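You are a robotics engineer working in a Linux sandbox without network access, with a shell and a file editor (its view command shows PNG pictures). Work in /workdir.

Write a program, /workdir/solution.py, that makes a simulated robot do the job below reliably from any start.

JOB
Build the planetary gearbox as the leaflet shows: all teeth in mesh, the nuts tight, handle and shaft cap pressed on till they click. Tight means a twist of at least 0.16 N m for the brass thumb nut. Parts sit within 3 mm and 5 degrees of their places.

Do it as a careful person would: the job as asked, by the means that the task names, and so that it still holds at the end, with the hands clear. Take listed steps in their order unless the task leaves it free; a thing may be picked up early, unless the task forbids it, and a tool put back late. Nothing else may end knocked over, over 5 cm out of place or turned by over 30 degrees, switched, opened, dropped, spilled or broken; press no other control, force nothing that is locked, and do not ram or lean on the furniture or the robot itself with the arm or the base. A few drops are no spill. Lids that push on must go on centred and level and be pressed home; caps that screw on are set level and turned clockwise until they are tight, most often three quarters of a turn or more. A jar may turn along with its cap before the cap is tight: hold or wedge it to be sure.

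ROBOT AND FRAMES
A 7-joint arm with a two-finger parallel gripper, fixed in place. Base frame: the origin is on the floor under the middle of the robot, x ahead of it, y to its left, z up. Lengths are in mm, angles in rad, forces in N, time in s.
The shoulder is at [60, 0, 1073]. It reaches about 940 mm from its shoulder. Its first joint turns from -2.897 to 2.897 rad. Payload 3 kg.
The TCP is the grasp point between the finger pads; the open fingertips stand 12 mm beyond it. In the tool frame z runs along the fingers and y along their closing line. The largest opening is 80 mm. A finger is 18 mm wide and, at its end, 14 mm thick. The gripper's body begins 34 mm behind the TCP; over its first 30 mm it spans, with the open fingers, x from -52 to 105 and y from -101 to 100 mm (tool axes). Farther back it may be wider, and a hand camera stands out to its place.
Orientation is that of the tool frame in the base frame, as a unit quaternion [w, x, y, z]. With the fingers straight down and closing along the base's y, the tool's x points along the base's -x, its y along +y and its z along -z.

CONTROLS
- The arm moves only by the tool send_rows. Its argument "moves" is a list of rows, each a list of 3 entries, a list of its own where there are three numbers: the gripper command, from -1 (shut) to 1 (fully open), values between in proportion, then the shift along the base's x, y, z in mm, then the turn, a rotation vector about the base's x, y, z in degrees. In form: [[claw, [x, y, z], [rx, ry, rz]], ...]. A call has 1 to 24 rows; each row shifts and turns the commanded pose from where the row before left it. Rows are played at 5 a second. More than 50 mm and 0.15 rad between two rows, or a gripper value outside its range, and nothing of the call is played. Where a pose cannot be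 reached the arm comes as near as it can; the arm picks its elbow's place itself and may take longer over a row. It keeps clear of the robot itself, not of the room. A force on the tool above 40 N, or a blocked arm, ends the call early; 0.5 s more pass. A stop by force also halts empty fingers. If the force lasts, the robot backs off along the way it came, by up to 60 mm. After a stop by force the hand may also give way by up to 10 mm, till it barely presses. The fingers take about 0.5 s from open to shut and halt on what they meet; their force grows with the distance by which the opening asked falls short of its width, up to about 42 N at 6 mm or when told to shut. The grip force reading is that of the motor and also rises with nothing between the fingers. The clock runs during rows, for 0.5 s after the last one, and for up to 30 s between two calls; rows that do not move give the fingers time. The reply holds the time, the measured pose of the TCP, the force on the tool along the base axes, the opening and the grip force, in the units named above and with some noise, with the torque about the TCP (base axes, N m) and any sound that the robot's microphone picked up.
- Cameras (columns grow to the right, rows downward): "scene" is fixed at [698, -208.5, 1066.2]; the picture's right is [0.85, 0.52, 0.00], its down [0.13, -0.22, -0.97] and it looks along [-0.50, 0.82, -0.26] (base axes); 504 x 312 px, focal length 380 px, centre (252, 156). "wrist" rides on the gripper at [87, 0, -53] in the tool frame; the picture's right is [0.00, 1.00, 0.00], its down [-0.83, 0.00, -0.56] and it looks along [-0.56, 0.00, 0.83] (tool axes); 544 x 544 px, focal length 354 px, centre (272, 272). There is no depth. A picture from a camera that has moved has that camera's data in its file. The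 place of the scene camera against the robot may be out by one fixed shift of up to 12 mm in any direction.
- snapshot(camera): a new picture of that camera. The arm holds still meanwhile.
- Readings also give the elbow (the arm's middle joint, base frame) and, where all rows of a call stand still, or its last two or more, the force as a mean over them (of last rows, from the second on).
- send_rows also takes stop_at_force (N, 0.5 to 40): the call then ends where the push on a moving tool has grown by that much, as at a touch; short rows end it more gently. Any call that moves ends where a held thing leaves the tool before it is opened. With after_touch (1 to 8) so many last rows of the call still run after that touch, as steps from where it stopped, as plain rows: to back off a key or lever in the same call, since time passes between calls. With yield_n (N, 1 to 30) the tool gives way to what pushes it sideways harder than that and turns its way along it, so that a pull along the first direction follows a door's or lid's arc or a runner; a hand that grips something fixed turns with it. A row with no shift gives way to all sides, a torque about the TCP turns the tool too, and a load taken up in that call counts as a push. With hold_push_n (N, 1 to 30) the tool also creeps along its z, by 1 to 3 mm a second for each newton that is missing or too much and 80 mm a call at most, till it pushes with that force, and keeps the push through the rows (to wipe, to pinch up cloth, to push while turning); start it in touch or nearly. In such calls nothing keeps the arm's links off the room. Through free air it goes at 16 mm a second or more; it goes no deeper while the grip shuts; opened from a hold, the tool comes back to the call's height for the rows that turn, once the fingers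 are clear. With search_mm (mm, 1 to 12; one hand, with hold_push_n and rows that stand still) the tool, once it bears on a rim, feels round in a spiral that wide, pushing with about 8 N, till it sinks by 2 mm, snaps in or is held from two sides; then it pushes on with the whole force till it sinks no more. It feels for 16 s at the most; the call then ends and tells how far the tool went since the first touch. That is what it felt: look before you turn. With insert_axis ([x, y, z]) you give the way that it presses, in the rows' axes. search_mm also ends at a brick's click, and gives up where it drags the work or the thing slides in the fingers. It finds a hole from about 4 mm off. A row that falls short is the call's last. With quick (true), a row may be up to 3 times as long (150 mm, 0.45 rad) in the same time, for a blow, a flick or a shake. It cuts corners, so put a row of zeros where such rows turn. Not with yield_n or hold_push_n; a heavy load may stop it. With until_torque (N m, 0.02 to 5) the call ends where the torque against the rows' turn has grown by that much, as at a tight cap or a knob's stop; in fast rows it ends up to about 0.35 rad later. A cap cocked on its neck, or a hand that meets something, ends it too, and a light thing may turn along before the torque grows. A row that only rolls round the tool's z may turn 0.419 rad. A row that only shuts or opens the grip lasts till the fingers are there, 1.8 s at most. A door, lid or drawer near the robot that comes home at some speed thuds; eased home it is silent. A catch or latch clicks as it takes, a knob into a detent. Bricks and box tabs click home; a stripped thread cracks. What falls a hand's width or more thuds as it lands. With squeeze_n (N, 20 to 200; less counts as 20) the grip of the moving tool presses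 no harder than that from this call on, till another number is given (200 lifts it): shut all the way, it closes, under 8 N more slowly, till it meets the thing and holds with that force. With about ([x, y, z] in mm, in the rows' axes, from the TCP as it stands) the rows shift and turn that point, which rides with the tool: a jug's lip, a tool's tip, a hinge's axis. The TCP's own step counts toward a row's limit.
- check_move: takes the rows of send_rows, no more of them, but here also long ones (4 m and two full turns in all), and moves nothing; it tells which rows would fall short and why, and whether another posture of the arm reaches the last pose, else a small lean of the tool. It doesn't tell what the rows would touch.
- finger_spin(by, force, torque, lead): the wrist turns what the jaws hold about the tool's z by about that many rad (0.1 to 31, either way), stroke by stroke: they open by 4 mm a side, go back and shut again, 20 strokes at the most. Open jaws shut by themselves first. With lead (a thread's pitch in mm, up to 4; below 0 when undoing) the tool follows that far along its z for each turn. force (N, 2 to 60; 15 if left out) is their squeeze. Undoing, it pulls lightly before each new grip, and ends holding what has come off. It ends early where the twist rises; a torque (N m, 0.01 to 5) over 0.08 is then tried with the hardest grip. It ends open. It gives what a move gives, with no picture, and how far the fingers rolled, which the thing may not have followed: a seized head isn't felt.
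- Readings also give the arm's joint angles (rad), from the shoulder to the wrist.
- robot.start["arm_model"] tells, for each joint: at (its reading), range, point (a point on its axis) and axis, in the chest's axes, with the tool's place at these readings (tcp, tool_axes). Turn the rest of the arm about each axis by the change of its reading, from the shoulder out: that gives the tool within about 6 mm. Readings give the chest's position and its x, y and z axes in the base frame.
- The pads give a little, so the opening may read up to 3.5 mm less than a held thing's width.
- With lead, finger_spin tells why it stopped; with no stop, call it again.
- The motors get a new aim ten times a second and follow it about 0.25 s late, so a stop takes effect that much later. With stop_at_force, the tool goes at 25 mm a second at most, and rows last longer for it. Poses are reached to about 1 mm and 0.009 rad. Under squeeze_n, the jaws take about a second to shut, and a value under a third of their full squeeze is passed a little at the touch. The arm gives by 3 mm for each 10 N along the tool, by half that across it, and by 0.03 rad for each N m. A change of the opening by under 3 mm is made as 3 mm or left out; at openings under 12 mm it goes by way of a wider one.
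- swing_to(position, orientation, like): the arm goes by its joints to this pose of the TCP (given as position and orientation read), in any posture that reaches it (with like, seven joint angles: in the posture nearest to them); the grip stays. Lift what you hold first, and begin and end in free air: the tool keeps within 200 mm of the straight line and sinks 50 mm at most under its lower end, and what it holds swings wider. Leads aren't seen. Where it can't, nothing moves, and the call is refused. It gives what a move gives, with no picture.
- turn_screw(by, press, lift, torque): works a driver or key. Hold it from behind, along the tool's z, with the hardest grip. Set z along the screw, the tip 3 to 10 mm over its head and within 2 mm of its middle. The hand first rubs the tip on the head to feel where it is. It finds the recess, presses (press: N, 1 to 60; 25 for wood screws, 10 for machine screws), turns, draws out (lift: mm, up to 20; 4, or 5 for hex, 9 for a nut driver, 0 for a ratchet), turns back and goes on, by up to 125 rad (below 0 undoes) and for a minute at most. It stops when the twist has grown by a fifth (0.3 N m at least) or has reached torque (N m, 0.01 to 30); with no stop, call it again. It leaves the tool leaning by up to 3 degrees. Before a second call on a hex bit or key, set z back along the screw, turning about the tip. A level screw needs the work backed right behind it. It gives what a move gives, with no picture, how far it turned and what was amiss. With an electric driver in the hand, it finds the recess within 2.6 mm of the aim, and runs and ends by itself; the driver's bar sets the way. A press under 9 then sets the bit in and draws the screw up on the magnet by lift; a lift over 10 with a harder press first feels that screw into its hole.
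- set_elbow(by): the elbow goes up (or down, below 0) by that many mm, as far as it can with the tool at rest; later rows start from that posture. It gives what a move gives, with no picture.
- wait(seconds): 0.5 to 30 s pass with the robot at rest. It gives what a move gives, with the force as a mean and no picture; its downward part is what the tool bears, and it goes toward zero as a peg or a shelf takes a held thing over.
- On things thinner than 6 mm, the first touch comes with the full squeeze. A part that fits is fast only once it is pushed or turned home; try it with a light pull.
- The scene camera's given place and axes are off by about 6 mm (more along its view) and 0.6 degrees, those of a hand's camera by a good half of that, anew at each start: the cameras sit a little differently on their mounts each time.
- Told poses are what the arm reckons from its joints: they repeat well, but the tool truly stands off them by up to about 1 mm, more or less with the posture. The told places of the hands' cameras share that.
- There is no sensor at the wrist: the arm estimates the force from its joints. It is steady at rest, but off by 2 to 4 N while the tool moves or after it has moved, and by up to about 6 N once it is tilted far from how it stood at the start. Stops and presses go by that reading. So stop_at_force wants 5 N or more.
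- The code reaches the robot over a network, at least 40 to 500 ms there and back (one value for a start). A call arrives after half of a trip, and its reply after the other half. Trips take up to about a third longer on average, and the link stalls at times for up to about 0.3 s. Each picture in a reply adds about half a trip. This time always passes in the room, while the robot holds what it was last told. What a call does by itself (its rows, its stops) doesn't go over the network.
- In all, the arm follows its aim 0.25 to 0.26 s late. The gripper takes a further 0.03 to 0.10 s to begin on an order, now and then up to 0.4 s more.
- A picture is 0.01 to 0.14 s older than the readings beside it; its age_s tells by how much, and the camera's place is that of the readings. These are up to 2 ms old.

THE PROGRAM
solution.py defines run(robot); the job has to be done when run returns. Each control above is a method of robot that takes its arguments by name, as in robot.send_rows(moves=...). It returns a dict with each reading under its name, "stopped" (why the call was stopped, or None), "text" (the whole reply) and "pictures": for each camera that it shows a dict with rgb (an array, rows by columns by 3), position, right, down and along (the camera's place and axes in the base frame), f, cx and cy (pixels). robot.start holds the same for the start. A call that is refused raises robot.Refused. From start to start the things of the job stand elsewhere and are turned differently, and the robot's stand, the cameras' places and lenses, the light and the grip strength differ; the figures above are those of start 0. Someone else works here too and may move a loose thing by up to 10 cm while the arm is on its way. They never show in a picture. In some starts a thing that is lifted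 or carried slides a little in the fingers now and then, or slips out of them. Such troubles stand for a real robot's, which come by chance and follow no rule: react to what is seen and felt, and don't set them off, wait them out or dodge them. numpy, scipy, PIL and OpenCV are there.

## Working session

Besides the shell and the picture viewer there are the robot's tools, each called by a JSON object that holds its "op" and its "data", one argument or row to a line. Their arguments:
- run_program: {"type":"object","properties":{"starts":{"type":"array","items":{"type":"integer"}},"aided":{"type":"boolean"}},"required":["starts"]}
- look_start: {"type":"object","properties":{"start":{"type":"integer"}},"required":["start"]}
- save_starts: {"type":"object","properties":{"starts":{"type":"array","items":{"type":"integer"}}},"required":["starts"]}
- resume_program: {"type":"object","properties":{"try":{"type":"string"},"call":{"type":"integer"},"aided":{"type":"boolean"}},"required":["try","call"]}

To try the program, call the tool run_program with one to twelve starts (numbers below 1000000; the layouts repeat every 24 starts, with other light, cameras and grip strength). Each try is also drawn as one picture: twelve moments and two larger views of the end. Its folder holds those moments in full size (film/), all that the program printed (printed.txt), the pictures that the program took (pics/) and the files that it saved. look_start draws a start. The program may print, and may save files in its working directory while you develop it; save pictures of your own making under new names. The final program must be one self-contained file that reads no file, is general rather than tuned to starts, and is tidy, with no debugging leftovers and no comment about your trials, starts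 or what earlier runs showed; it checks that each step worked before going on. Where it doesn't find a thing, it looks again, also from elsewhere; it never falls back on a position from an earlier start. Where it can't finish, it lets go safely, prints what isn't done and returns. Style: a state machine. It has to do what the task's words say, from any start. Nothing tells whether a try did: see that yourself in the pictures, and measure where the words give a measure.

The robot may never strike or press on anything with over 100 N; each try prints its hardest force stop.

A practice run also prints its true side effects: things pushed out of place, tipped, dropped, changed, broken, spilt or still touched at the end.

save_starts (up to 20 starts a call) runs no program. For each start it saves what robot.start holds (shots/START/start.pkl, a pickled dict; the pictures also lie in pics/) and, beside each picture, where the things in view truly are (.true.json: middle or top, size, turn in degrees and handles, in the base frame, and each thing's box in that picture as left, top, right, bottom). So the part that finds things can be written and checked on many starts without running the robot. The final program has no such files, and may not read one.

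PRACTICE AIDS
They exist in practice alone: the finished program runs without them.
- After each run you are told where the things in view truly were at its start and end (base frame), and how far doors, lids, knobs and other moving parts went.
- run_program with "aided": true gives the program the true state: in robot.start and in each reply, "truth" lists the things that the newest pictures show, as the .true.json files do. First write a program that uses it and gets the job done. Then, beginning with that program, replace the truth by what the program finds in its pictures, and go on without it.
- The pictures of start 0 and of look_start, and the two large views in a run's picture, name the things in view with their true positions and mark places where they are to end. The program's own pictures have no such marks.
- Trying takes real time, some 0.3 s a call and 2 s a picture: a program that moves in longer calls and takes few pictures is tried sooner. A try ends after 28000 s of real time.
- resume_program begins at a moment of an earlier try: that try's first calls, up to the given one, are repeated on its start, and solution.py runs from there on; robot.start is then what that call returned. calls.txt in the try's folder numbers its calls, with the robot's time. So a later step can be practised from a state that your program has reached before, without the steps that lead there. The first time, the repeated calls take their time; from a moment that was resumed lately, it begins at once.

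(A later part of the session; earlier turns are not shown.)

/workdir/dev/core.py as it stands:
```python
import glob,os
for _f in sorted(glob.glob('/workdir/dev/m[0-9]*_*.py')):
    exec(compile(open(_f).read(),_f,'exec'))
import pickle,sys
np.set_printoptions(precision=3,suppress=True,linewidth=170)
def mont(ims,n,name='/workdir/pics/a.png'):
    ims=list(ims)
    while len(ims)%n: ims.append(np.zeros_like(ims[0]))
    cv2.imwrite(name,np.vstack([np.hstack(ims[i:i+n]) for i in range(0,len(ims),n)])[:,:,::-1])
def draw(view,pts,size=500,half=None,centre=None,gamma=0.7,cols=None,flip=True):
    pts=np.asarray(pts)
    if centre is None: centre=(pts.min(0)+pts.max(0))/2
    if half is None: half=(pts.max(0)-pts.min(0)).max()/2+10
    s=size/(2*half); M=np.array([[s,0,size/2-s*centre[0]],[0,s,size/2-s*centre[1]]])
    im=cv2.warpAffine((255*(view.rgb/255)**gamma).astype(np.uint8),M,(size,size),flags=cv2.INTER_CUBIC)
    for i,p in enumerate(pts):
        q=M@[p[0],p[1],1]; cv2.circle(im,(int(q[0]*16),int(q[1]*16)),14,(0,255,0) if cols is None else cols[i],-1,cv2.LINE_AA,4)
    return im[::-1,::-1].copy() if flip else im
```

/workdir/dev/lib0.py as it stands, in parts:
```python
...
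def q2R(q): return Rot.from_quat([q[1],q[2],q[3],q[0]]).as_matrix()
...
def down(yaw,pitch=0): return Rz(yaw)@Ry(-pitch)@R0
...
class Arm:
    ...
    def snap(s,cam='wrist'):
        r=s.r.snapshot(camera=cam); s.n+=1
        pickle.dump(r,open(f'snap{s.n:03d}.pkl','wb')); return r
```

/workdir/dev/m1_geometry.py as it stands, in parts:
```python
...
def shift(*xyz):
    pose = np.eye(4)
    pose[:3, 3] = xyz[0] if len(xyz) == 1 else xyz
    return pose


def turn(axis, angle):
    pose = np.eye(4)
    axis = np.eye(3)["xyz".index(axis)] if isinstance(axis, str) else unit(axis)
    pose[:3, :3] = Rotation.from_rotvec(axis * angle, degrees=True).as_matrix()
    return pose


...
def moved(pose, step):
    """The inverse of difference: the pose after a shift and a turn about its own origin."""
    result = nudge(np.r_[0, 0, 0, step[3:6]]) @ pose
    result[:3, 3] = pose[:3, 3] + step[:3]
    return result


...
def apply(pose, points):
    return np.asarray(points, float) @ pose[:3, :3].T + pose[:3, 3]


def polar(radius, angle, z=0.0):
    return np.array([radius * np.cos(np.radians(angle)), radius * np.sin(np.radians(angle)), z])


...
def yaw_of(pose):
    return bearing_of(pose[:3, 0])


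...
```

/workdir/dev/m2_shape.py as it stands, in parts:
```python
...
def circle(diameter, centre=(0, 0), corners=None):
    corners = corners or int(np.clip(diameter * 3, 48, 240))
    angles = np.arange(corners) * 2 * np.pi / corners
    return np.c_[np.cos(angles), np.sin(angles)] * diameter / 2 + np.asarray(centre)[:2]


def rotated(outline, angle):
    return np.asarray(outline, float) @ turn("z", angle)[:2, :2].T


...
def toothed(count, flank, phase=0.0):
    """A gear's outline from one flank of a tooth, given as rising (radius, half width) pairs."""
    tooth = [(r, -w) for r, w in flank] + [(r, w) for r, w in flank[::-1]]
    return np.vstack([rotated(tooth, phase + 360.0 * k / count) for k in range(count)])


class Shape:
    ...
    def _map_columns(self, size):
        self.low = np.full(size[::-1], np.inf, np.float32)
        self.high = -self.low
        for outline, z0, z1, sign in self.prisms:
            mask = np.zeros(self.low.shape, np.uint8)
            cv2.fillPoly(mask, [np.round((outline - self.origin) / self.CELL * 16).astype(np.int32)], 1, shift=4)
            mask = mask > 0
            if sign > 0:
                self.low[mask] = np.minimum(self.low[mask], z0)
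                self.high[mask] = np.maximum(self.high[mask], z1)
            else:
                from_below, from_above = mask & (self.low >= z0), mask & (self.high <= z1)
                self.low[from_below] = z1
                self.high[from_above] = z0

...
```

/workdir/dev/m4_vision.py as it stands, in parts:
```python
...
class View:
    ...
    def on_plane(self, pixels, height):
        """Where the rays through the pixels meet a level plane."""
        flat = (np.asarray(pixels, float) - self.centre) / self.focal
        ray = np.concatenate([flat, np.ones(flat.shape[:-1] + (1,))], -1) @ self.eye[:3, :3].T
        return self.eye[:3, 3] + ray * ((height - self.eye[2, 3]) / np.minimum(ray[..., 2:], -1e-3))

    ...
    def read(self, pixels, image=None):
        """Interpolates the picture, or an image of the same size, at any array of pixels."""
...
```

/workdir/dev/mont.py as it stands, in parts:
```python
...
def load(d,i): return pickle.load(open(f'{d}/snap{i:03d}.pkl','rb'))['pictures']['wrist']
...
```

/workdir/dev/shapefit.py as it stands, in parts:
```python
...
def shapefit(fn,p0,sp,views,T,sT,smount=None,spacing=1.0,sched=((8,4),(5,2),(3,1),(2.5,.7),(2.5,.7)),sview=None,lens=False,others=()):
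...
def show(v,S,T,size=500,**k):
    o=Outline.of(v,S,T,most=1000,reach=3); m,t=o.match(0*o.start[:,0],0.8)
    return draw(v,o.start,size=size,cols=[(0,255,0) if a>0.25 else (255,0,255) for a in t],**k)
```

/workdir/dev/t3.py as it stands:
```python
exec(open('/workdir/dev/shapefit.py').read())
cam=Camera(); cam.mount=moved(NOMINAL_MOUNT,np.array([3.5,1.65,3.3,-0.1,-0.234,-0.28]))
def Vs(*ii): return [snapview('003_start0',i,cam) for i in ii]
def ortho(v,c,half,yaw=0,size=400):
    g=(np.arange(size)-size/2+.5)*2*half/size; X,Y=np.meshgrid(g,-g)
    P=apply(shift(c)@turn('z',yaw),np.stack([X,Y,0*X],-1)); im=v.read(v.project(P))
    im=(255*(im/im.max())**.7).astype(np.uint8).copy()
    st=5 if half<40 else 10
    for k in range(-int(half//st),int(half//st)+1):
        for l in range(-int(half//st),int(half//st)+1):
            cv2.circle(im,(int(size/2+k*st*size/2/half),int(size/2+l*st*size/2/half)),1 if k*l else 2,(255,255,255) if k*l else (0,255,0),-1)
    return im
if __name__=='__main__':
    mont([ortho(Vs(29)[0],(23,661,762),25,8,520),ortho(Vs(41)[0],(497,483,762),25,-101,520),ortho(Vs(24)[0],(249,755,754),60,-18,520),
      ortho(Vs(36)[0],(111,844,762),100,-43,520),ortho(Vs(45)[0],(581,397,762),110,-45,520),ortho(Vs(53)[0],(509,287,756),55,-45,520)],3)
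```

View /workdir/pics/a.png

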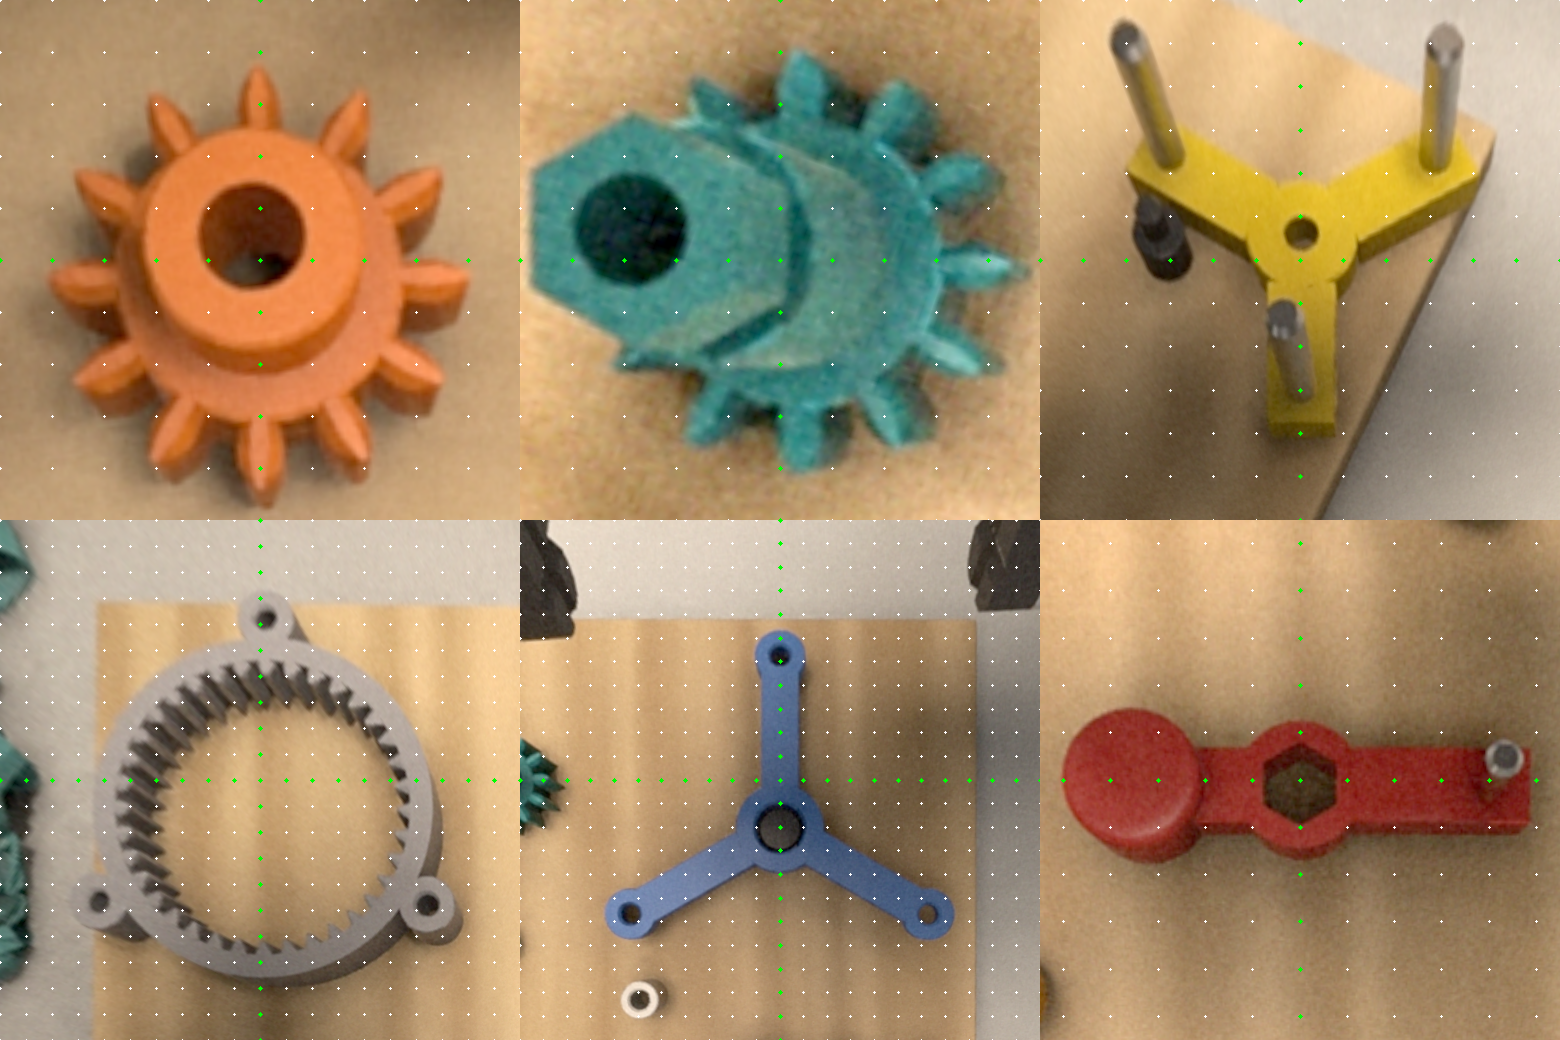

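```bash
cd /workdir; cat > dev/t4.py <<'EOF'
__name__='x'
exec(open('/workdir/dev/t3.py').read())
C=lambda d,c=(0,0): circle(d,c,48 if d<60 else 240)
def tube(p): return [(C(p[0]),0,p[2])],[(C(p[1]),0,p[2])]
def planet(p):
    rr,rt,w0,w1,wt,z0,z1,zr,dh,zh,db=p
    return [(toothed(12,[(rr-1,w0),(17,w1),(rt,wt)]),z0,z1),(C(2*rr),0,zr),(C(dh),zr,zh)],[(C(db),0,zh)]
def sun(p):
    rr,rt,w0,w1,wt,z0,z1,zr,dh,zh,db,af,zt,ph=p
    return [(toothed(12,[(rr-1,w0),(17,w1),(rt,wt)]),z0,z1),(C(2*rr),0,zr),(C(dh),zr,zh),(rotated(circle(af/np.cos(np.pi/6),corners=6),ph),zh,zt)],[(C(db),0,zt)]
def carrier(p):
    dh,h,w,L,R,dp,zp,db=p
    return [(C(dh),0,h)]+[(rotated(box(8,L,-w,w),a),0,h) for a in (0,120,240)]+[(C(dp,polar(R,a)),h,zp) for a in (0,120,240)],[(C(db),0,h)]
def ring(p):
    D,h,R,dl,dh,rt,rr,wt,wr,ph=p
    return [(C(D),0,h)]+[(C(dl,polar(R,a)),0,h) for a in (0,120,240)],[(toothed(36,[(rt,wt),(rr,wr)],ph),0,h)]+[(C(dh,polar(R,a)),0,h) for a in (0,120,240)]
def bridge(p):
    D,h,R,dl,dh,w,db=p
    return [(C(D),0,h)]+[(C(dl,polar(R,a)),0,h) for a in (0,120,240)]+[(rotated(box(12,R,-w,w),a),0,h) for a in (0,120,240)],[(C(db),0,h)]+[(C(dh,polar(R,a)),0,h) for a in (0,120,240)]
def crank(p):
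    D,h,w,L,xc,dc,hc,xp,dp,hp,af=p
    return [(C(D),0,h),(box(xc,L,-w,w),0,h),(C(dc,(xc,0)),0,hc),(C(dp,(xp,0)),h,hp)],[(rotated(circle(af/np.cos(np.pi/6),corners=6),30),0,h)]
J={'collar':(tube,[21.5,9,8],Vs(19,20,21,22),(166,706,748),0),
 'bearing':(tube,[22,8,7],Vs(31,32,33,34),(76,709,752),0),
 'sleeve':(tube,[16,9,14],Vs(47,48,49,50,59),(473,374,748),0),
 'nut':(tube,[24,7,13],Vs(55,56,57,58,59),(429,303,748),0),
 'planet':(planet,[13.8,20.5,1.6,1.8,.4,1,13,14,20,23.5,9.4],Vs(27,28,29,30),(23,661,748),8),
 'sun':(sun,[13.8,20.5,1.6,1.8,.4,1,13,14,20,38,8.6,16,50,30],Vs(39,40,41,42,46),(497,483,748),-101),
 'carrier':(carrier,[25,6,8,44,36,8,24,8.6],Vs(23,24,25,26),apply(shift(249,755,748)@turn('z',-18),[0,7,0]),12),
 'ring':(ring,[130,14,74,21,9,51,58,3.8,1.5,0],Vs(35,36,37,38),apply(shift(111,844,748)@turn('z',-43),[2,-11,0]),47),
 'bridge':(bridge,[36,8,74,21,9,8,21],Vs(43,44,45,46,59),apply(shift(581,397,754)@turn('z',-45),[0,-19,0]),45),
 'crank':(crank,[28,8,8,48,-35,28,14,40,7,24,16.6],Vs(51,52,53,54,59),(509,287,748),-45)}
ims=[];res={}
for n,(fn,p,vs,c,yaw) in J.items():
    print('==',n); T=shift(c)@turn('z',yaw); p=np.array(p,float)
    p,T,S=shapefit(fn,p,[1e-3]*len(p),vs,T,[2,2,1,1e-3,1e-3,3],sched=((10,6),(8,4),(5,2)),spacing=.7)
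    p,T,S=shapefit(fn,p,[.7]*len(p),vs,T,[2,2,1,1e-3,1e-3,3],sched=((5,2),(4,1.5),(3,1),(3,.7),(3,.7)),spacing=.7,sview=.05)
    ims.append(show(vs[1 if n in('ring','carrier') else 3 if n in ('collar','bearing','sleeve','nut','crank') else 2],S,T,400,gamma=.8)); res[n]=(p,T)
pickle.dump(res,open('dev/fit0.pkl','wb'))
mont(ims,4)
EOF
python3 dev/t4.py | awk '/^==/{print; k=0; next} {k++} k==4||k==6{print}' | sed 's/mount.*rms/rms/'
```

```text
== collar
p [21.83  8.73  7.1 ]
T [165.872 705.669 746.862] 0.32276860642248545 5.0790562949632494e-05 rms 0.38113775837399305 trust 0.715974353113345
== bearing
p [21.76  8.61  6.08]
T [ 76.084 709.714 750.798] 2.183831872748026 8.057199007121254e-05 rms 0.4827656613895765 trust 0.5356548197936658
== sleeve
p [15.84  8.33 13.35]
T [472.885 373.705 746.29 ] 7.183853509756783 7.013427018655218e-05 rms 0.4644710340515522 trust 0.5891377435682248
== nut
p [23.1   6.56 14.5 ]
T [428.944 302.946 744.796] 2.181243018979288 0.00011415371908794962 rms 0.4226507958848718 trust 0.4888285115157896
== planet
p [14.11 20.68  0.78  0.92  0.7  -0.11 13.07 12.59 19.5  22.71  9.78]
T [ 22.697 660.718 746.908] 8.274268988020104 8.771459530205134e-05 rms 0.4378143200580712 trust 0.5191766015676353
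== sun
p [14.2  20.71  0.82  1.03  0.64 -0.01 13.69 13.31 19.93 37.03  8.4  14.97 48.97 30.28]
T [497.016 482.463 746.78 ] -101.45082602498874 5.4934214089216955e-05 rms 0.4296462245181554 trust 0.5464685574011134
== carrier
p [25.61  5.49  7.93 43.8  35.87  7.65 22.64  8.18]
T [251.509 762.312 746.832] 11.468116116968881 0.0002717267923267472 rms 0.2952728848887415 trust 0.6976322860713393
== ring
p [131.59  13.69  73.81  21.57  10.04  51.88  54.25   3.34   0.34   4.79]
T [104.502 836.882 747.053] 46.48532011791445 0.0009433696558026471 rms 0.37467050949508385 trust 0.6152340576364437
== bridge
p [37.54  7.35 73.83 21.71  9.95  7.88 22.49]
T [567.36  383.451 752.845] 44.91972802571662 0.000554867486132579 rms 0.3581032489634942 trust 0.7090482154718052
== crank
p [ 26.92  10.03   7.87  48.75 -34.68  28.19  14.5   39.95   6.94  23.15  15.68]
T [508.704 286.562 746.084] -45.06296894802665 0.0006373270156627555 rms 0.363875090319568 trust 0.660727150151361
```

View /workdir/pics/a.png

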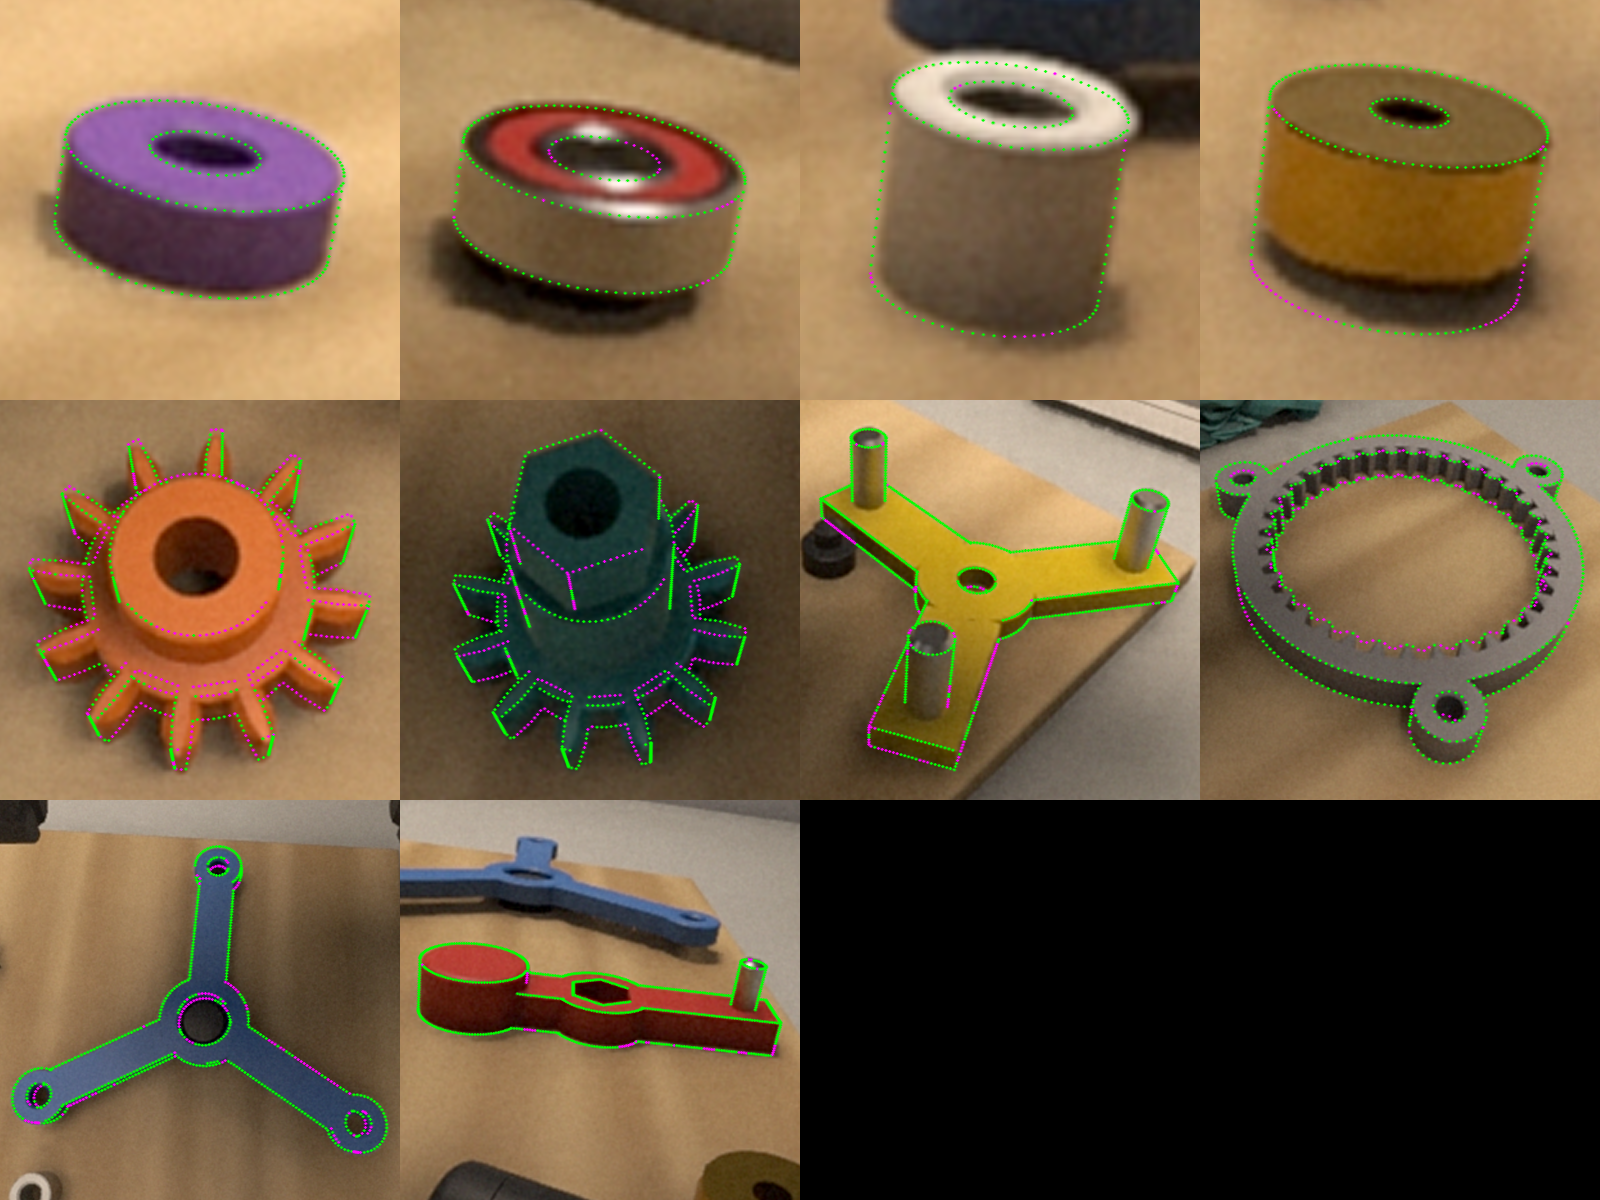

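```bash
cd /workdir; sed -i 's/mask & (self.low >= z0), mask & (self.high <= z1)/mask \& (self.low > z0 - 0.01), mask \& (self.high < z1 + 0.01)/' dev/m2_shape.py; sed -i 's/1.65,3.3,/1.65,1.5,/' dev/t3.py
cat > dev/t5.py <<'EOF'
__name__='x'
exec(open('/workdir/dev/t3.py').read())
res=pickle.load(open('dev/fit0.pkl','rb'))
C=lambda d,c=(0,0): circle(d,c,48 if d<60 else 240)
def nut(p): return [(C(p[0]),p[3],p[2]),(C(14),0,p[3])],[(C(p[1]),0,p[2])]
def cyl(p): return [(C(p[0]),0,p[1])],[]
def seal(p): return [(C(p[0]),p[2]-.9,p[2])],[(C(p[1]),p[2]-.9,p[2])]
def planet(p):
    rr,rt,w0,w1,wt,z0,z1,zr,dh,zh,db=p
    return [(toothed(12,[(rr-1,w0),(17,w1),(rt,wt)]),z0,z1),(C(2*rr),0,zr),(C(dh),zr,zh)],[(C(db),0,zh)]
def sun(p):
    rr,rt,w0,w1,wt,z0,z1,zr,dh,zh,db,af,zt=p
    return [(toothed(12,[(rr-1,w0),(17,w1),(rt,wt)]),z0,z1),(C(2*rr),0,zr),(C(dh),zr,zh),(rotated(circle(af/np.cos(np.pi/6),corners=6),30),zh,zt)],[(C(db),0,zt)]
v=Vs(59)[0]
def px(x,y): return (543-x,543-y)
cap=v.on_plane(px(0,0),0)
v60=Vs(60)[0]
hsv=cv2.cvtColor(v60.rgb.astype(np.uint8),cv2.COLOR_RGB2HSV); m=(hsv[...,0]>45)&(hsv[...,0]<70)&(hsv[...,1]>100); yy,xx=np.nonzero(m); cap=v60.on_plane([np.median(xx),np.median(yy)],757); print(cap)
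h=v.on_plane(px(817-544,843-544),757); print(h)
up=lambda n: shift(0,0,1.5)@res[n][1]
J={'nut':(nut,[23.3,6.5,13,2.5],[.7]*4,Vs(55,56,57,58,59),shift(429,303,748),1e-3),
 'seal':(seal,[19,12,7],[.7]*3,Vs(31,32,33,34),shift(76,709.7,752),1e-3),
 'cap':(cyl,[18,12],[2,2],Vs(60,2,45,46,42,64),shift(cap[0],cap[1],748),1e-3),
 'planet':(planet,[13.8,20.6,1.6,1.8,.5,1.2,12.5,14,19.6,23,9.6],[.3,.3,1e-3,1e-3,1e-3]+[.7]*6,Vs(27,28,29,30),shift(22.7,660.7,748)@turn('z',8.3),1e-3),
 'sun':(sun,[13.8,20.6,1.6,1.8,.5,1.2,12.5,14,20,37.5,8.6,15,49.5],[.3,.3,1e-3,1e-3,1e-3]+[.7]*8,Vs(39,40,41,42,46),shift(497,482.5,748)@turn('z',-101.4),1e-3),
 'handle':(cyl,[18,22],[2,2],Vs(59,54,58),shift(h)@turn('z',-62)@turn('y',90)@shift(0,0,-11),1e-3)}
ims=[]
for n,(fn,p,sp,vs,T,sz) in J.items():
    print('==',n); p=np.array(p,float)
    p,T,S=shapefit(fn,p,[1e-3]*len(p),vs,T,[2,2,sz,1e-3,1e-3,3],sched=((10,6),(8,4),(5,2)) if n in('cap','handle') else ((3,1),),spacing=.7)
    p,T,S=shapefit(fn,p,sp,vs,T,[2,2,sz if n!='handle' else 1,1e-3,1e-3,3],sched=((5,2),(4,1.5),(3,1),(3,.7),(3,.7))[0 if n in('cap','handle') else 2:],spacing=.7,sview=.05)
    ims.append(show(vs[0 if n in('cap','handle') else 3],S,T,400,gamma=.6))
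T=up('ring'); ims.append(ortho(Vs(36)[0],apply(T,[-55,0,13.7]),15,yaw_of(T)))
ims.append(ortho(Vs(36)[0],apply(T,[60,0,13.7]),22,yaw_of(T)))
mont(ims,4)
EOF
python3 dev/t5.py | awk '/^==/{print; k=0; next} {k++} k==4||k==6{print}' | sed 's/mount.*rms/rms/'
```

```text
== nut
p [23.19  6.6  12.77  2.82]
T [428.826 303.029 748.   ] 2.013319777210738 3.551123666571489e-05 rms 0.3890614444740384 trust 0.6025393152669838
== seal
p [18.36 11.22  7.08]
T [ 76.009 709.618 752.   ] -1.3741566602011945 1.1891690845819462e-05 rms 0.49521105738489957 trust 0.5800904837921783
== cap
p [17.65 12.27]
T [441.045 439.288 748.   ] -4.650316461507162 0.00016416670840768225 rms 0.4099266618209236 trust 0.6942222407138819
== planet
p [14.13 20.84  1.6   1.8   0.5   0.3  11.81 12.91 19.54 23.31  9.79]
T [ 22.653 660.86  748.   ] 8.159934593966193 8.062173285079494e-05 rms 0.4963541262140477 trust 0.5141596478760634
== sun
p [14.16 20.86  1.6   1.8   0.5   0.2  12.42 13.38 19.98 37.21  8.43 15.04 49.33]
T [496.931 482.611 748.   ] -101.4663621155704 0.00019849640542873883 rms 0.43140277875028765 trust 0.5548662624363587
== handle
p [17.4  23.17]
T [426.173 242.076 756.54 ] 114.19734749419207 90.00006714865977 rms 0.42534855936189586 trust 0.5861730867538544
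```

View /workdir/pics/a.png

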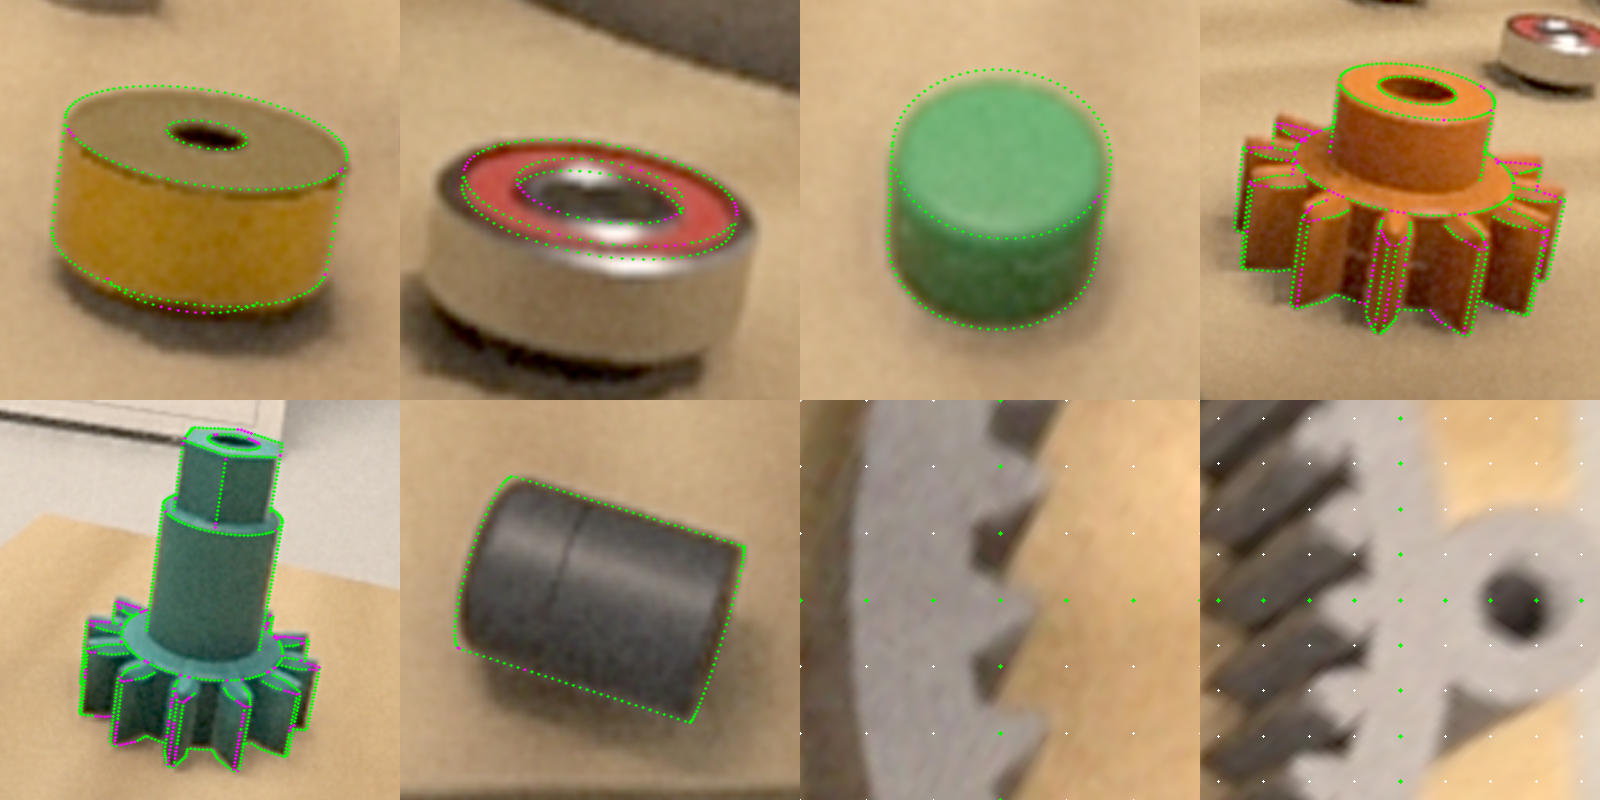

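```bash
cd /workdir
cat dev/lib0.py > solution.py; cat >> solution.py <<'EOF'
def run(robot):
    a=Arm(robot)
    F=[t for t in robot.start['truth'] if t['name']=='gearbox foot'][0]['centre']
    az=np.degrees(np.arctan2(F[1],F[0]-60)); r=np.hypot(F[0]-60,F[1])
    def at(rad,da,z): return [60+rad*np.cos(np.radians(az+da)),rad*np.sin(np.radians(az+da)),z]
    def go(p,R):
        a.p=np.array(a.last['position']); a.R=q2R(a.last['orientation']); a.go(p,R)
    for y in (0,-90,90,180):
        go(at(r-30,0,915),down(az+y)); a.snap()
    go(at(r-110,0,960),down(az,-15))
    for da in (0,-22,-44):
        go(at(r-110,da,960),down(az+da,-15)); a.snap()
    for da in (-36,-18,0,18,36):
        go(at(r+30,da,960),down(az+da,-5)); a.snap()
    for da in (44,22):
        go(at(r-110,da,960),down(az+da,-15)); a.snap()
    if abs(F[0]-366)<2:
        go(at(600,0,900),down(az))
        for z in (760,820,900):
            for rad in (770,780,790,795,800,805,810):
                print(z,rad,robot.check_move(moves=[[1,(np.array(at(rad,0,z))-a.p).tolist(),[0,0,0]]])['text'])
        s=robot.start['pictures']['scene']; c=s['position']+s['along']*420
        go([c[0],c[1],1080],down(az-40))
        h=np.degrees(np.arctan2(s['along'][1],s['along'][0]))
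        for y in (-90,-180+0):
            go([c[0],c[1],c[2]-30],down(h+y+(90 if y==-180 else 0)*2)); a.snap('scene')
EOF
```

```text
(no output)
```

{"op": "run_program", "data": {
  "starts": [6,1,2,3,4,5,7,8,9,10,11,0],
  "aided": true
}}

```text
start 6: the program ran to its end; ended at 53 s after 56 calls; force stops 0; side effects: none; picture: runs/004_start6/film.png
truly, at the start (base frame, mm): gearbox foot middle [366.0, 479.0, 783.0], turned -45.0 degrees; thrust collar middle [194.0, 537.0, 752.0], turned -116.0 degrees; planet carrier middle [243.0, 617.0, 760.0], turned 161.0 degrees; ring gear middle [142.0, 763.0, 755.0], turned 37.0 degrees; planet bearing middle [52.0, 674.0, 755.0], turned -45.0 degrees; planet gear middle [-11.0, 715.0, 752.0], turned 173.0 degrees; planet bearing middle [91.0, 635.0, 755.0], turned -45.0 degrees; planet gear middle [1.0, 585.0, 760.0], turned 119.0 degrees; planet bearing middle [129.0, 596.0, 755.0], turned -45.0 degrees; planet gear middle [102.0, 498.0, 760.0], turned 141.0 degrees; sun gear middle [526.0, 385.0, 773.0], turned 24.0 degrees; gearbox bridge middle [616.0, 291.0, 758.0], turned -45.0 degrees; spacer sleeve middle [420.0, 273.0, 755.0], turned -29.0 degrees; spacer sleeve middle [447.0, 355.0, 755.0], turned 116.0 degrees; spacer sleeve middle [434.0, 313.0, 755.0], turned 120.0 degrees; gearbox crank middle [544.0, 181.0, 760.0], turned -45.0 degrees
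truly, at the end (base frame, mm): gearbox foot middle [366.0, 479.0, 783.0], turned -45.0 degrees; thrust collar middle [194.0, 537.0, 752.0], turned -116.0 degrees; planet carrier middle [243.0, 617.0, 760.0], turned 161.0 degrees; ring gear middle [142.0, 763.0, 755.0], turned 37.0 degrees; planet bearing middle [52.0, 674.0, 755.0], turned -45.0 degrees; planet gear middle [-11.0, 715.0, 752.0], turned 173.0 degrees; planet bearing middle [91.0, 635.0, 755.0], turned -45.0 degrees; planet gear middle [1.0, 585.0, 760.0], turned 119.0 degrees; planet bearing middle [129.0, 596.0, 755.0], turned -45.0 degrees; planet gear middle [102.0, 498.0, 760.0], turned 141.0 degrees; sun gear middle [526.0, 385.0, 773.0], turned 24.0 degrees; gearbox bridge middle [616.0, 291.0, 758.0], turned -45.0 degrees; spacer sleeve middle [420.0, 273.0, 755.0], turned -29.0 degrees; spacer sleeve middle [447.0, 355.0, 755.0], turned 116.0 degrees; spacer sleeve middle [434.0, 313.0, 755.0], turned 120.0 degrees; gearbox crank middle [544.0, 181.0, 760.0], turned -45.0 degrees
[617.  218.6 960. ] err [ 1.07 -0.32 -0.1 ] rot [ 0.06 -0.2   0.16] None 24.8 [-1.8, 1.5, 0.8] []
go [522.2 380.1 960. ] err [0.38 0.05 0.4 ] rot [-0.28  0.02  0.14] None 26.8 [-1.9, -0.7, 1.6] []
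go [382.2 504.3 960. ] err [-0.65 -0.58  0.1 ] rot [ 0.42 -0.07 -0.15] None 28.8 [-1.1, -1.1, -0.3] []
go [210.6 579.2 960. ] err [ 0.15 -0.35  0.  ] rot [-0.3   0.13 -0.15] None 30.9 [-0.1, 0.0, 0.4] []
go [ 24.2 597.3 960. ] err [-0.62  0.37 -0.6 ] rot [-0.19 -0.01  0.3 ] None 32.9 [-0.8, -0.1, 1.1] []
go [-30.8 449.3 960. ] err [-0.17 -0.11  0.5 ] rot [ 0.66 -0.27 -0.25] None 34.7 [-0.4, 0.8, 1.4] []
go [144.1 450.6 960. ] err [-0.3   1.28 -0.3 ] rot [-0.24  0.2   0.07] None 37.3 [0.2, 0.0, 0.0] []
go [383.  505.6 900. ] err [ 0.79 -0.43 -0.3 ] rot [-0.32  0.35 -0.04] None 39.5 [-3.6, 0.6, 1.8] []
760 770 every row is in reach
760 780 every row is in reach
760 790 every row is in reach
760 795 every row is in reach
760 800 every row is in reach
760 805 would fall short: row 1 (row 1: the arm is stretched; short by 7.0 mm and 0.0 rad; no clear posture reaches the last pose from here; it does with the tool turned by [0.436, -0.279, 0.0] rad about the base axes)
760 810 would fall short: row 1 (row 1: the arm is stretched; short by 12.0 mm and 0.0 rad; no clear posture reaches the last pose from here; it does with the tool turned by [0.436, -0.279, 0.0] rad about the base axes)
820 770 every row is in reach
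820 780 every row is in reach
820 790 every row is in reach
820 795 every row is in reach
820 800 every row is in reach
820 805 every row is in reach
820 810 would fall short: row 1 (row 1: the arm is stretched; short by 5.0 mm and 0.0 rad; no clear posture reaches the last pose from here; it does with the tool turned by [0.506, 0.122, 0.0] rad about the base axes)
900 770 every row is in reach
900 780 every row is in reach
900 790 every row is in reach
900 795 every row is in reach
900 800 every row is in reach
900 805 every row is in reach
900 810 would fall short: row 1 (row 1: the arm is stretched; short by 4.0 mm and 0.0 rad; no clear posture reaches the last pose from here; it does with the tool turned by [0.506, 0.122, 0.0] rad about the base axes)
go [ 346.9  -36.8 1080. ] err [-0.08 -0.31  0.7 ] rot [-0.06 -0.36  0.29] None 47.4 [-2.7, 1.8, 0.0] []
go [ 346.9  -36.8 1060. ] err [ 1.12  0.49 -0.39] rot [0.34 0.14 0.04] None 49.3 [-2.0, 0.3, 0.3] []
go [ 346.9  -36.8 1060. ] err [-0.18  0.09 -0.09] rot [ 0.25 -0.06  0.17] None 52.7 [-1.2, -0.4, 0.1] []

start 1: the program ran to its end; ended at 42 s after 29 calls; force stops 0; side effects: none; picture: runs/004_start1/film.png
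truly, at the start (base frame, mm): gearbox foot middle [412.0, 503.0, 783.0], turned 132.0 degrees; thrust collar middle [234.0, 615.0, 752.0], turned -61.0 degrees; planet carrier middle [300.0, 723.0, 766.0], turned 140.0 degrees; ring gear middle [183.0, 781.0, 755.0], turned -40.0 degrees; planet bearing middle [72.0, 716.0, 755.0], turned -40.0 degrees; planet gear middle [14.0, 666.0, 760.0], turned -46.0 degrees; planet bearing middle [114.0, 680.0, 755.0], turned -40.0 degrees; planet gear middle [91.0, 615.0, 760.0], turned -40.0 degrees; planet bearing middle [156.0, 645.0, 755.0], turned -40.0 degrees; planet gear middle [170.0, 508.0, 760.0], turned 8.0 degrees; sun gear middle [596.0, 467.0, 773.0], turned -92.0 degrees; gearbox bridge middle [661.0, 333.0, 758.0], turned -45.0 degrees; spacer sleeve middle [515.0, 433.0, 755.0], turned -32.0 degrees; spacer sleeve middle [444.0, 341.0, 755.0], turned -45.0 degrees; spacer sleeve middle [476.0, 296.0, 755.0], turned -17.0 degrees; gearbox crank middle [589.0, 224.0, 760.0], turned -45.0 degrees
truly, at the end (base frame, mm): gearbox foot middle [412.0, 503.0, 783.0], turned 132.0 degrees; thrust collar middle [234.0, 615.0, 752.0], turned -61.0 degrees; planet carrier middle [300.0, 723.0, 766.0], turned 140.0 degrees; ring gear middle [183.0, 781.0, 755.0], turned -40.0 degrees; planet bearing middle [72.0, 716.0, 755.0], turned -40.0 degrees; planet gear middle [14.0, 666.0, 760.0], turned -46.0 degrees; planet bearing middle [114.0, 680.0, 755.0], turned -40.0 degrees; planet gear middle [91.0, 615.0, 760.0], turned -40.0 degrees; planet bearing middle [156.0, 645.0, 755.0], turned -40.0 degrees; planet gear middle [170.0, 508.0, 760.0], turned 8.0 degrees; sun gear middle [596.0, 467.0, 773.0], turned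 -92.0 degrees; gearbox bridge middle [661.0, 333.0, 758.0], turned -45.0 degrees; spacer sleeve middle [515.0, 433.0, 755.0], turned -32.0 degrees; spacer sleeve middle [444.0, 341.0, 755.0], turned -45.0 degrees; spacer sleeve middle [476.0, 296.0, 755.0], turned -17.0 degrees; gearbox crank middle [589.0, 224.0, 760.0], turned -45.0 degrees
go [394.8 478.4 915. ] err [ 0.4  -0.42 -0.3 ] rot [-0.11  0.2   0.01] None 2.5 [0.9, -0.4, 0.4] []
go [394.8 478.4 915. ] err [-0.2   0.58  0.6 ] rot [-0.11  0.03 -0.4 ] None 6.3 [0.2, -0.8, 1.1] []
go [394.8 478.4 915. ] err [-1.    0.68  0.6 ] rot [-9.0000e-02  1.7000e-01  1.0774e+02] None 10.1 [0.1, -0.4, 2.0] []
go [394.8 478.4 915. ] err [ 0.3  -1.02  0.  ] rot [-0.16  0.05 17.17] None 11.8 [0.1, 0.4, 1.6] []
go [348.9 412.9 960. ] err [-0.33 -0.08 -0.8 ] rot [-0.07  0.02  0.29] None 17.5 [0.0, 1.2, 0.9] []
go [348.9 412.9 960. ] err [-0.43 -0.18  0.3 ] rot [-0.09 -0.01  0.04] None 18.6 [0.3, 0.8, 0.8] []
go [482.6 274.6 960. ] err [ 0.24 -0.18 -0.4 ] rot [ 0.15 -0.1  -0.1 ] None 21.0 [-0.1, 0.5, 0.7] []
go [554.6  96.3 960. ] err [-0.15 -0.39 -0.5 ] rot [-0.    0.48 -0.14] None 23.4 [0.4, 0.2, -0.2] []
go [668.8 209.8 960. ] err [0.61 1.69 0.5 ] rot [-0.41 -0.19  0.02] None 25.6 [-1.1, -1.0, 0.5] []
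go [574.2 387.7 960. ] err [-0.06 -0.67 -0.1 ] rot [ 0.37 -0.04  0.21] None 28.1 [1.0, 1.0, 1.2] []
go [429.2 527.6 960. ] err [-0.5  -1.38 -0.6 ] rot [ 0.15 -0.27 -0.19] None 30.6 [1.7, 0.3, 1.4] []
go [248.1 615.8 960. ] err [-0.2   0.65  0.3 ] rot [-0.37  0.29 -0.04] None 33.0 [-0.6, -0.1, 0.8] []
go [ 48.6 643.8 960. ] err [ 0.71  0.27 -0.4 ] rot [ 0.06 -0.03  0.2 ] None 36.1 [0.5, 0.6, -0.4] []
go [-19.  497.7 960. ] err [ 0.47 -0.31  0.5 ] rot [ 0.26 -0.03 -0.1 ] None 38.5 [0.3, 0.7, 1.1] []
go [173.2 491.  960. ] err [-0.63 -0.25 -0.5 ] rot [ 0.03 -0.04 -0.36] None 41.1 [-1.1, 0.9, -0.1] []

start 2: the program ran to its end; ended at 46 s after 29 calls; force stops 0; side effects: none; picture: runs/004_start2/film.png
truly, at the start (base frame, mm): gearbox foot middle [656.0, 245.0, 783.0], turned -97.0 degrees; thrust collar middle [607.0, 454.0, 752.0], turned -3.0 degrees; planet carrier middle [725.0, 431.0, 760.0], turned 1.0 degrees; ring gear middle [679.0, 561.0, 755.0], turned -91.0 degrees; planet gear middle [493.0, 604.0, 760.0], turned -91.0 degrees; planet bearing middle [557.0, 552.0, 755.0], turned -91.0 degrees; planet gear middle [491.0, 529.0, 760.0], turned -91.0 degrees; planet bearing middle [555.0, 497.0, 755.0], turned -91.0 degrees; planet gear middle [486.0, 437.0, 760.0], turned -37.0 degrees; sun gear middle [709.0, 51.0, 773.0], turned 83.0 degrees; gearbox bridge middle [708.0, -78.0, 758.0], turned -90.0 degrees; spacer sleeve middle [544.0, -148.0, 755.0], turned 116.0 degrees; spacer sleeve middle [600.0, -147.0, 755.0], turned 27.0 degrees; spacer sleeve middle [642.0, 72.0, 755.0], turned 43.0 degrees; gearbox crank middle [575.0, -73.0, 760.0], turned -66.0 degrees; brass thumb nut middle [492.0, 14.0, 754.0], turned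 -105.0 degrees
truly, at the end (base frame, mm): gearbox foot middle [656.0, 245.0, 783.0], turned -97.0 degrees; thrust collar middle [607.0, 454.0, 752.0], turned -3.0 degrees; planet carrier middle [725.0, 431.0, 760.0], turned 1.0 degrees; ring gear middle [679.0, 561.0, 755.0], turned -91.0 degrees; planet bearing middle [558.0, 607.0, 755.0], turned -91.0 degrees; planet gear middle [493.0, 604.0, 760.0], turned -91.0 degrees; planet bearing middle [557.0, 552.0, 755.0], turned -91.0 degrees; planet gear middle [491.0, 529.0, 760.0], turned -91.0 degrees; planet bearing middle [555.0, 497.0, 755.0], turned -91.0 degrees; planet gear middle [486.0, 437.0, 760.0], turned -37.0 degrees; sun gear middle [709.0, 51.0, 773.0], turned 83.0 degrees; gearbox bridge middle [708.0, -78.0, 758.0], turned -90.0 degrees; spacer sleeve middle [544.0, -148.0, 755.0], turned 116.0 degrees; spacer sleeve middle [600.0, -147.0, 755.0], turned 27.0 degrees; spacer sleeve middle [642.0, 72.0, 755.0], turned 43.0 degrees; gearbox crank middle [575.0, -73.0, 760.0], turned -66.0 degrees
go [628.3 233.6 915. ] err [ 0.35 -0.29  1.  ] rot [-0.07  0.34 -0.09] None 3.4 [1.1, -0.1, -0.8] []
go [628.3 233.6 915. ] err [-0.35  0.51 -1.7 ] rot [-0.41 -0.41  0.24] None 7.8 [0.6, -0.8, 1.0] []
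go [628.3 233.6 915. ] err [-0.25  0.21  0.8 ] rot [-0.06 -0.51  0.08] None 13.5 [2.7, -0.8, -0.2] []
go [628.3 233.6 915. ] err [0.25 0.31 0.4 ] rot [-0.13  0.09 -0.09] None 17.1 [0.9, -1.0, -0.4] []
go [554.3 203.2 960. ] err [ 0.04  0.72 -1.4 ] rot [-0.04  0.21 -0.25] None 22.9 [-0.1, -0.1, -0.5] []
go [554.3 203.2 960. ] err [ 0.84  0.72 -0.1 ] rot [-0.01  0.23 -0.01] None 23.8 [0.5, -1.0, -1.4] []
go [594.4   3.2 960. ] err [-0.18  1.27  0.4 ] rot [ 0.08 -0.18  0.22] None 26.8 [0.4, -0.2, -1.6] []
go [ 556.7 -197.2  960. ] err [ 0.02 -0.21 -0.2 ] rot [-0.04 -0.02  0.15] None 28.9 [0.8, 0.2, -2.2] []
go [ 715.3 -159.2  960. ] err [0.37 0.39 0.8 ] rot [-0.24  0.22 -0.36] None 30.9 [0.3, -0.1, -0.6] []
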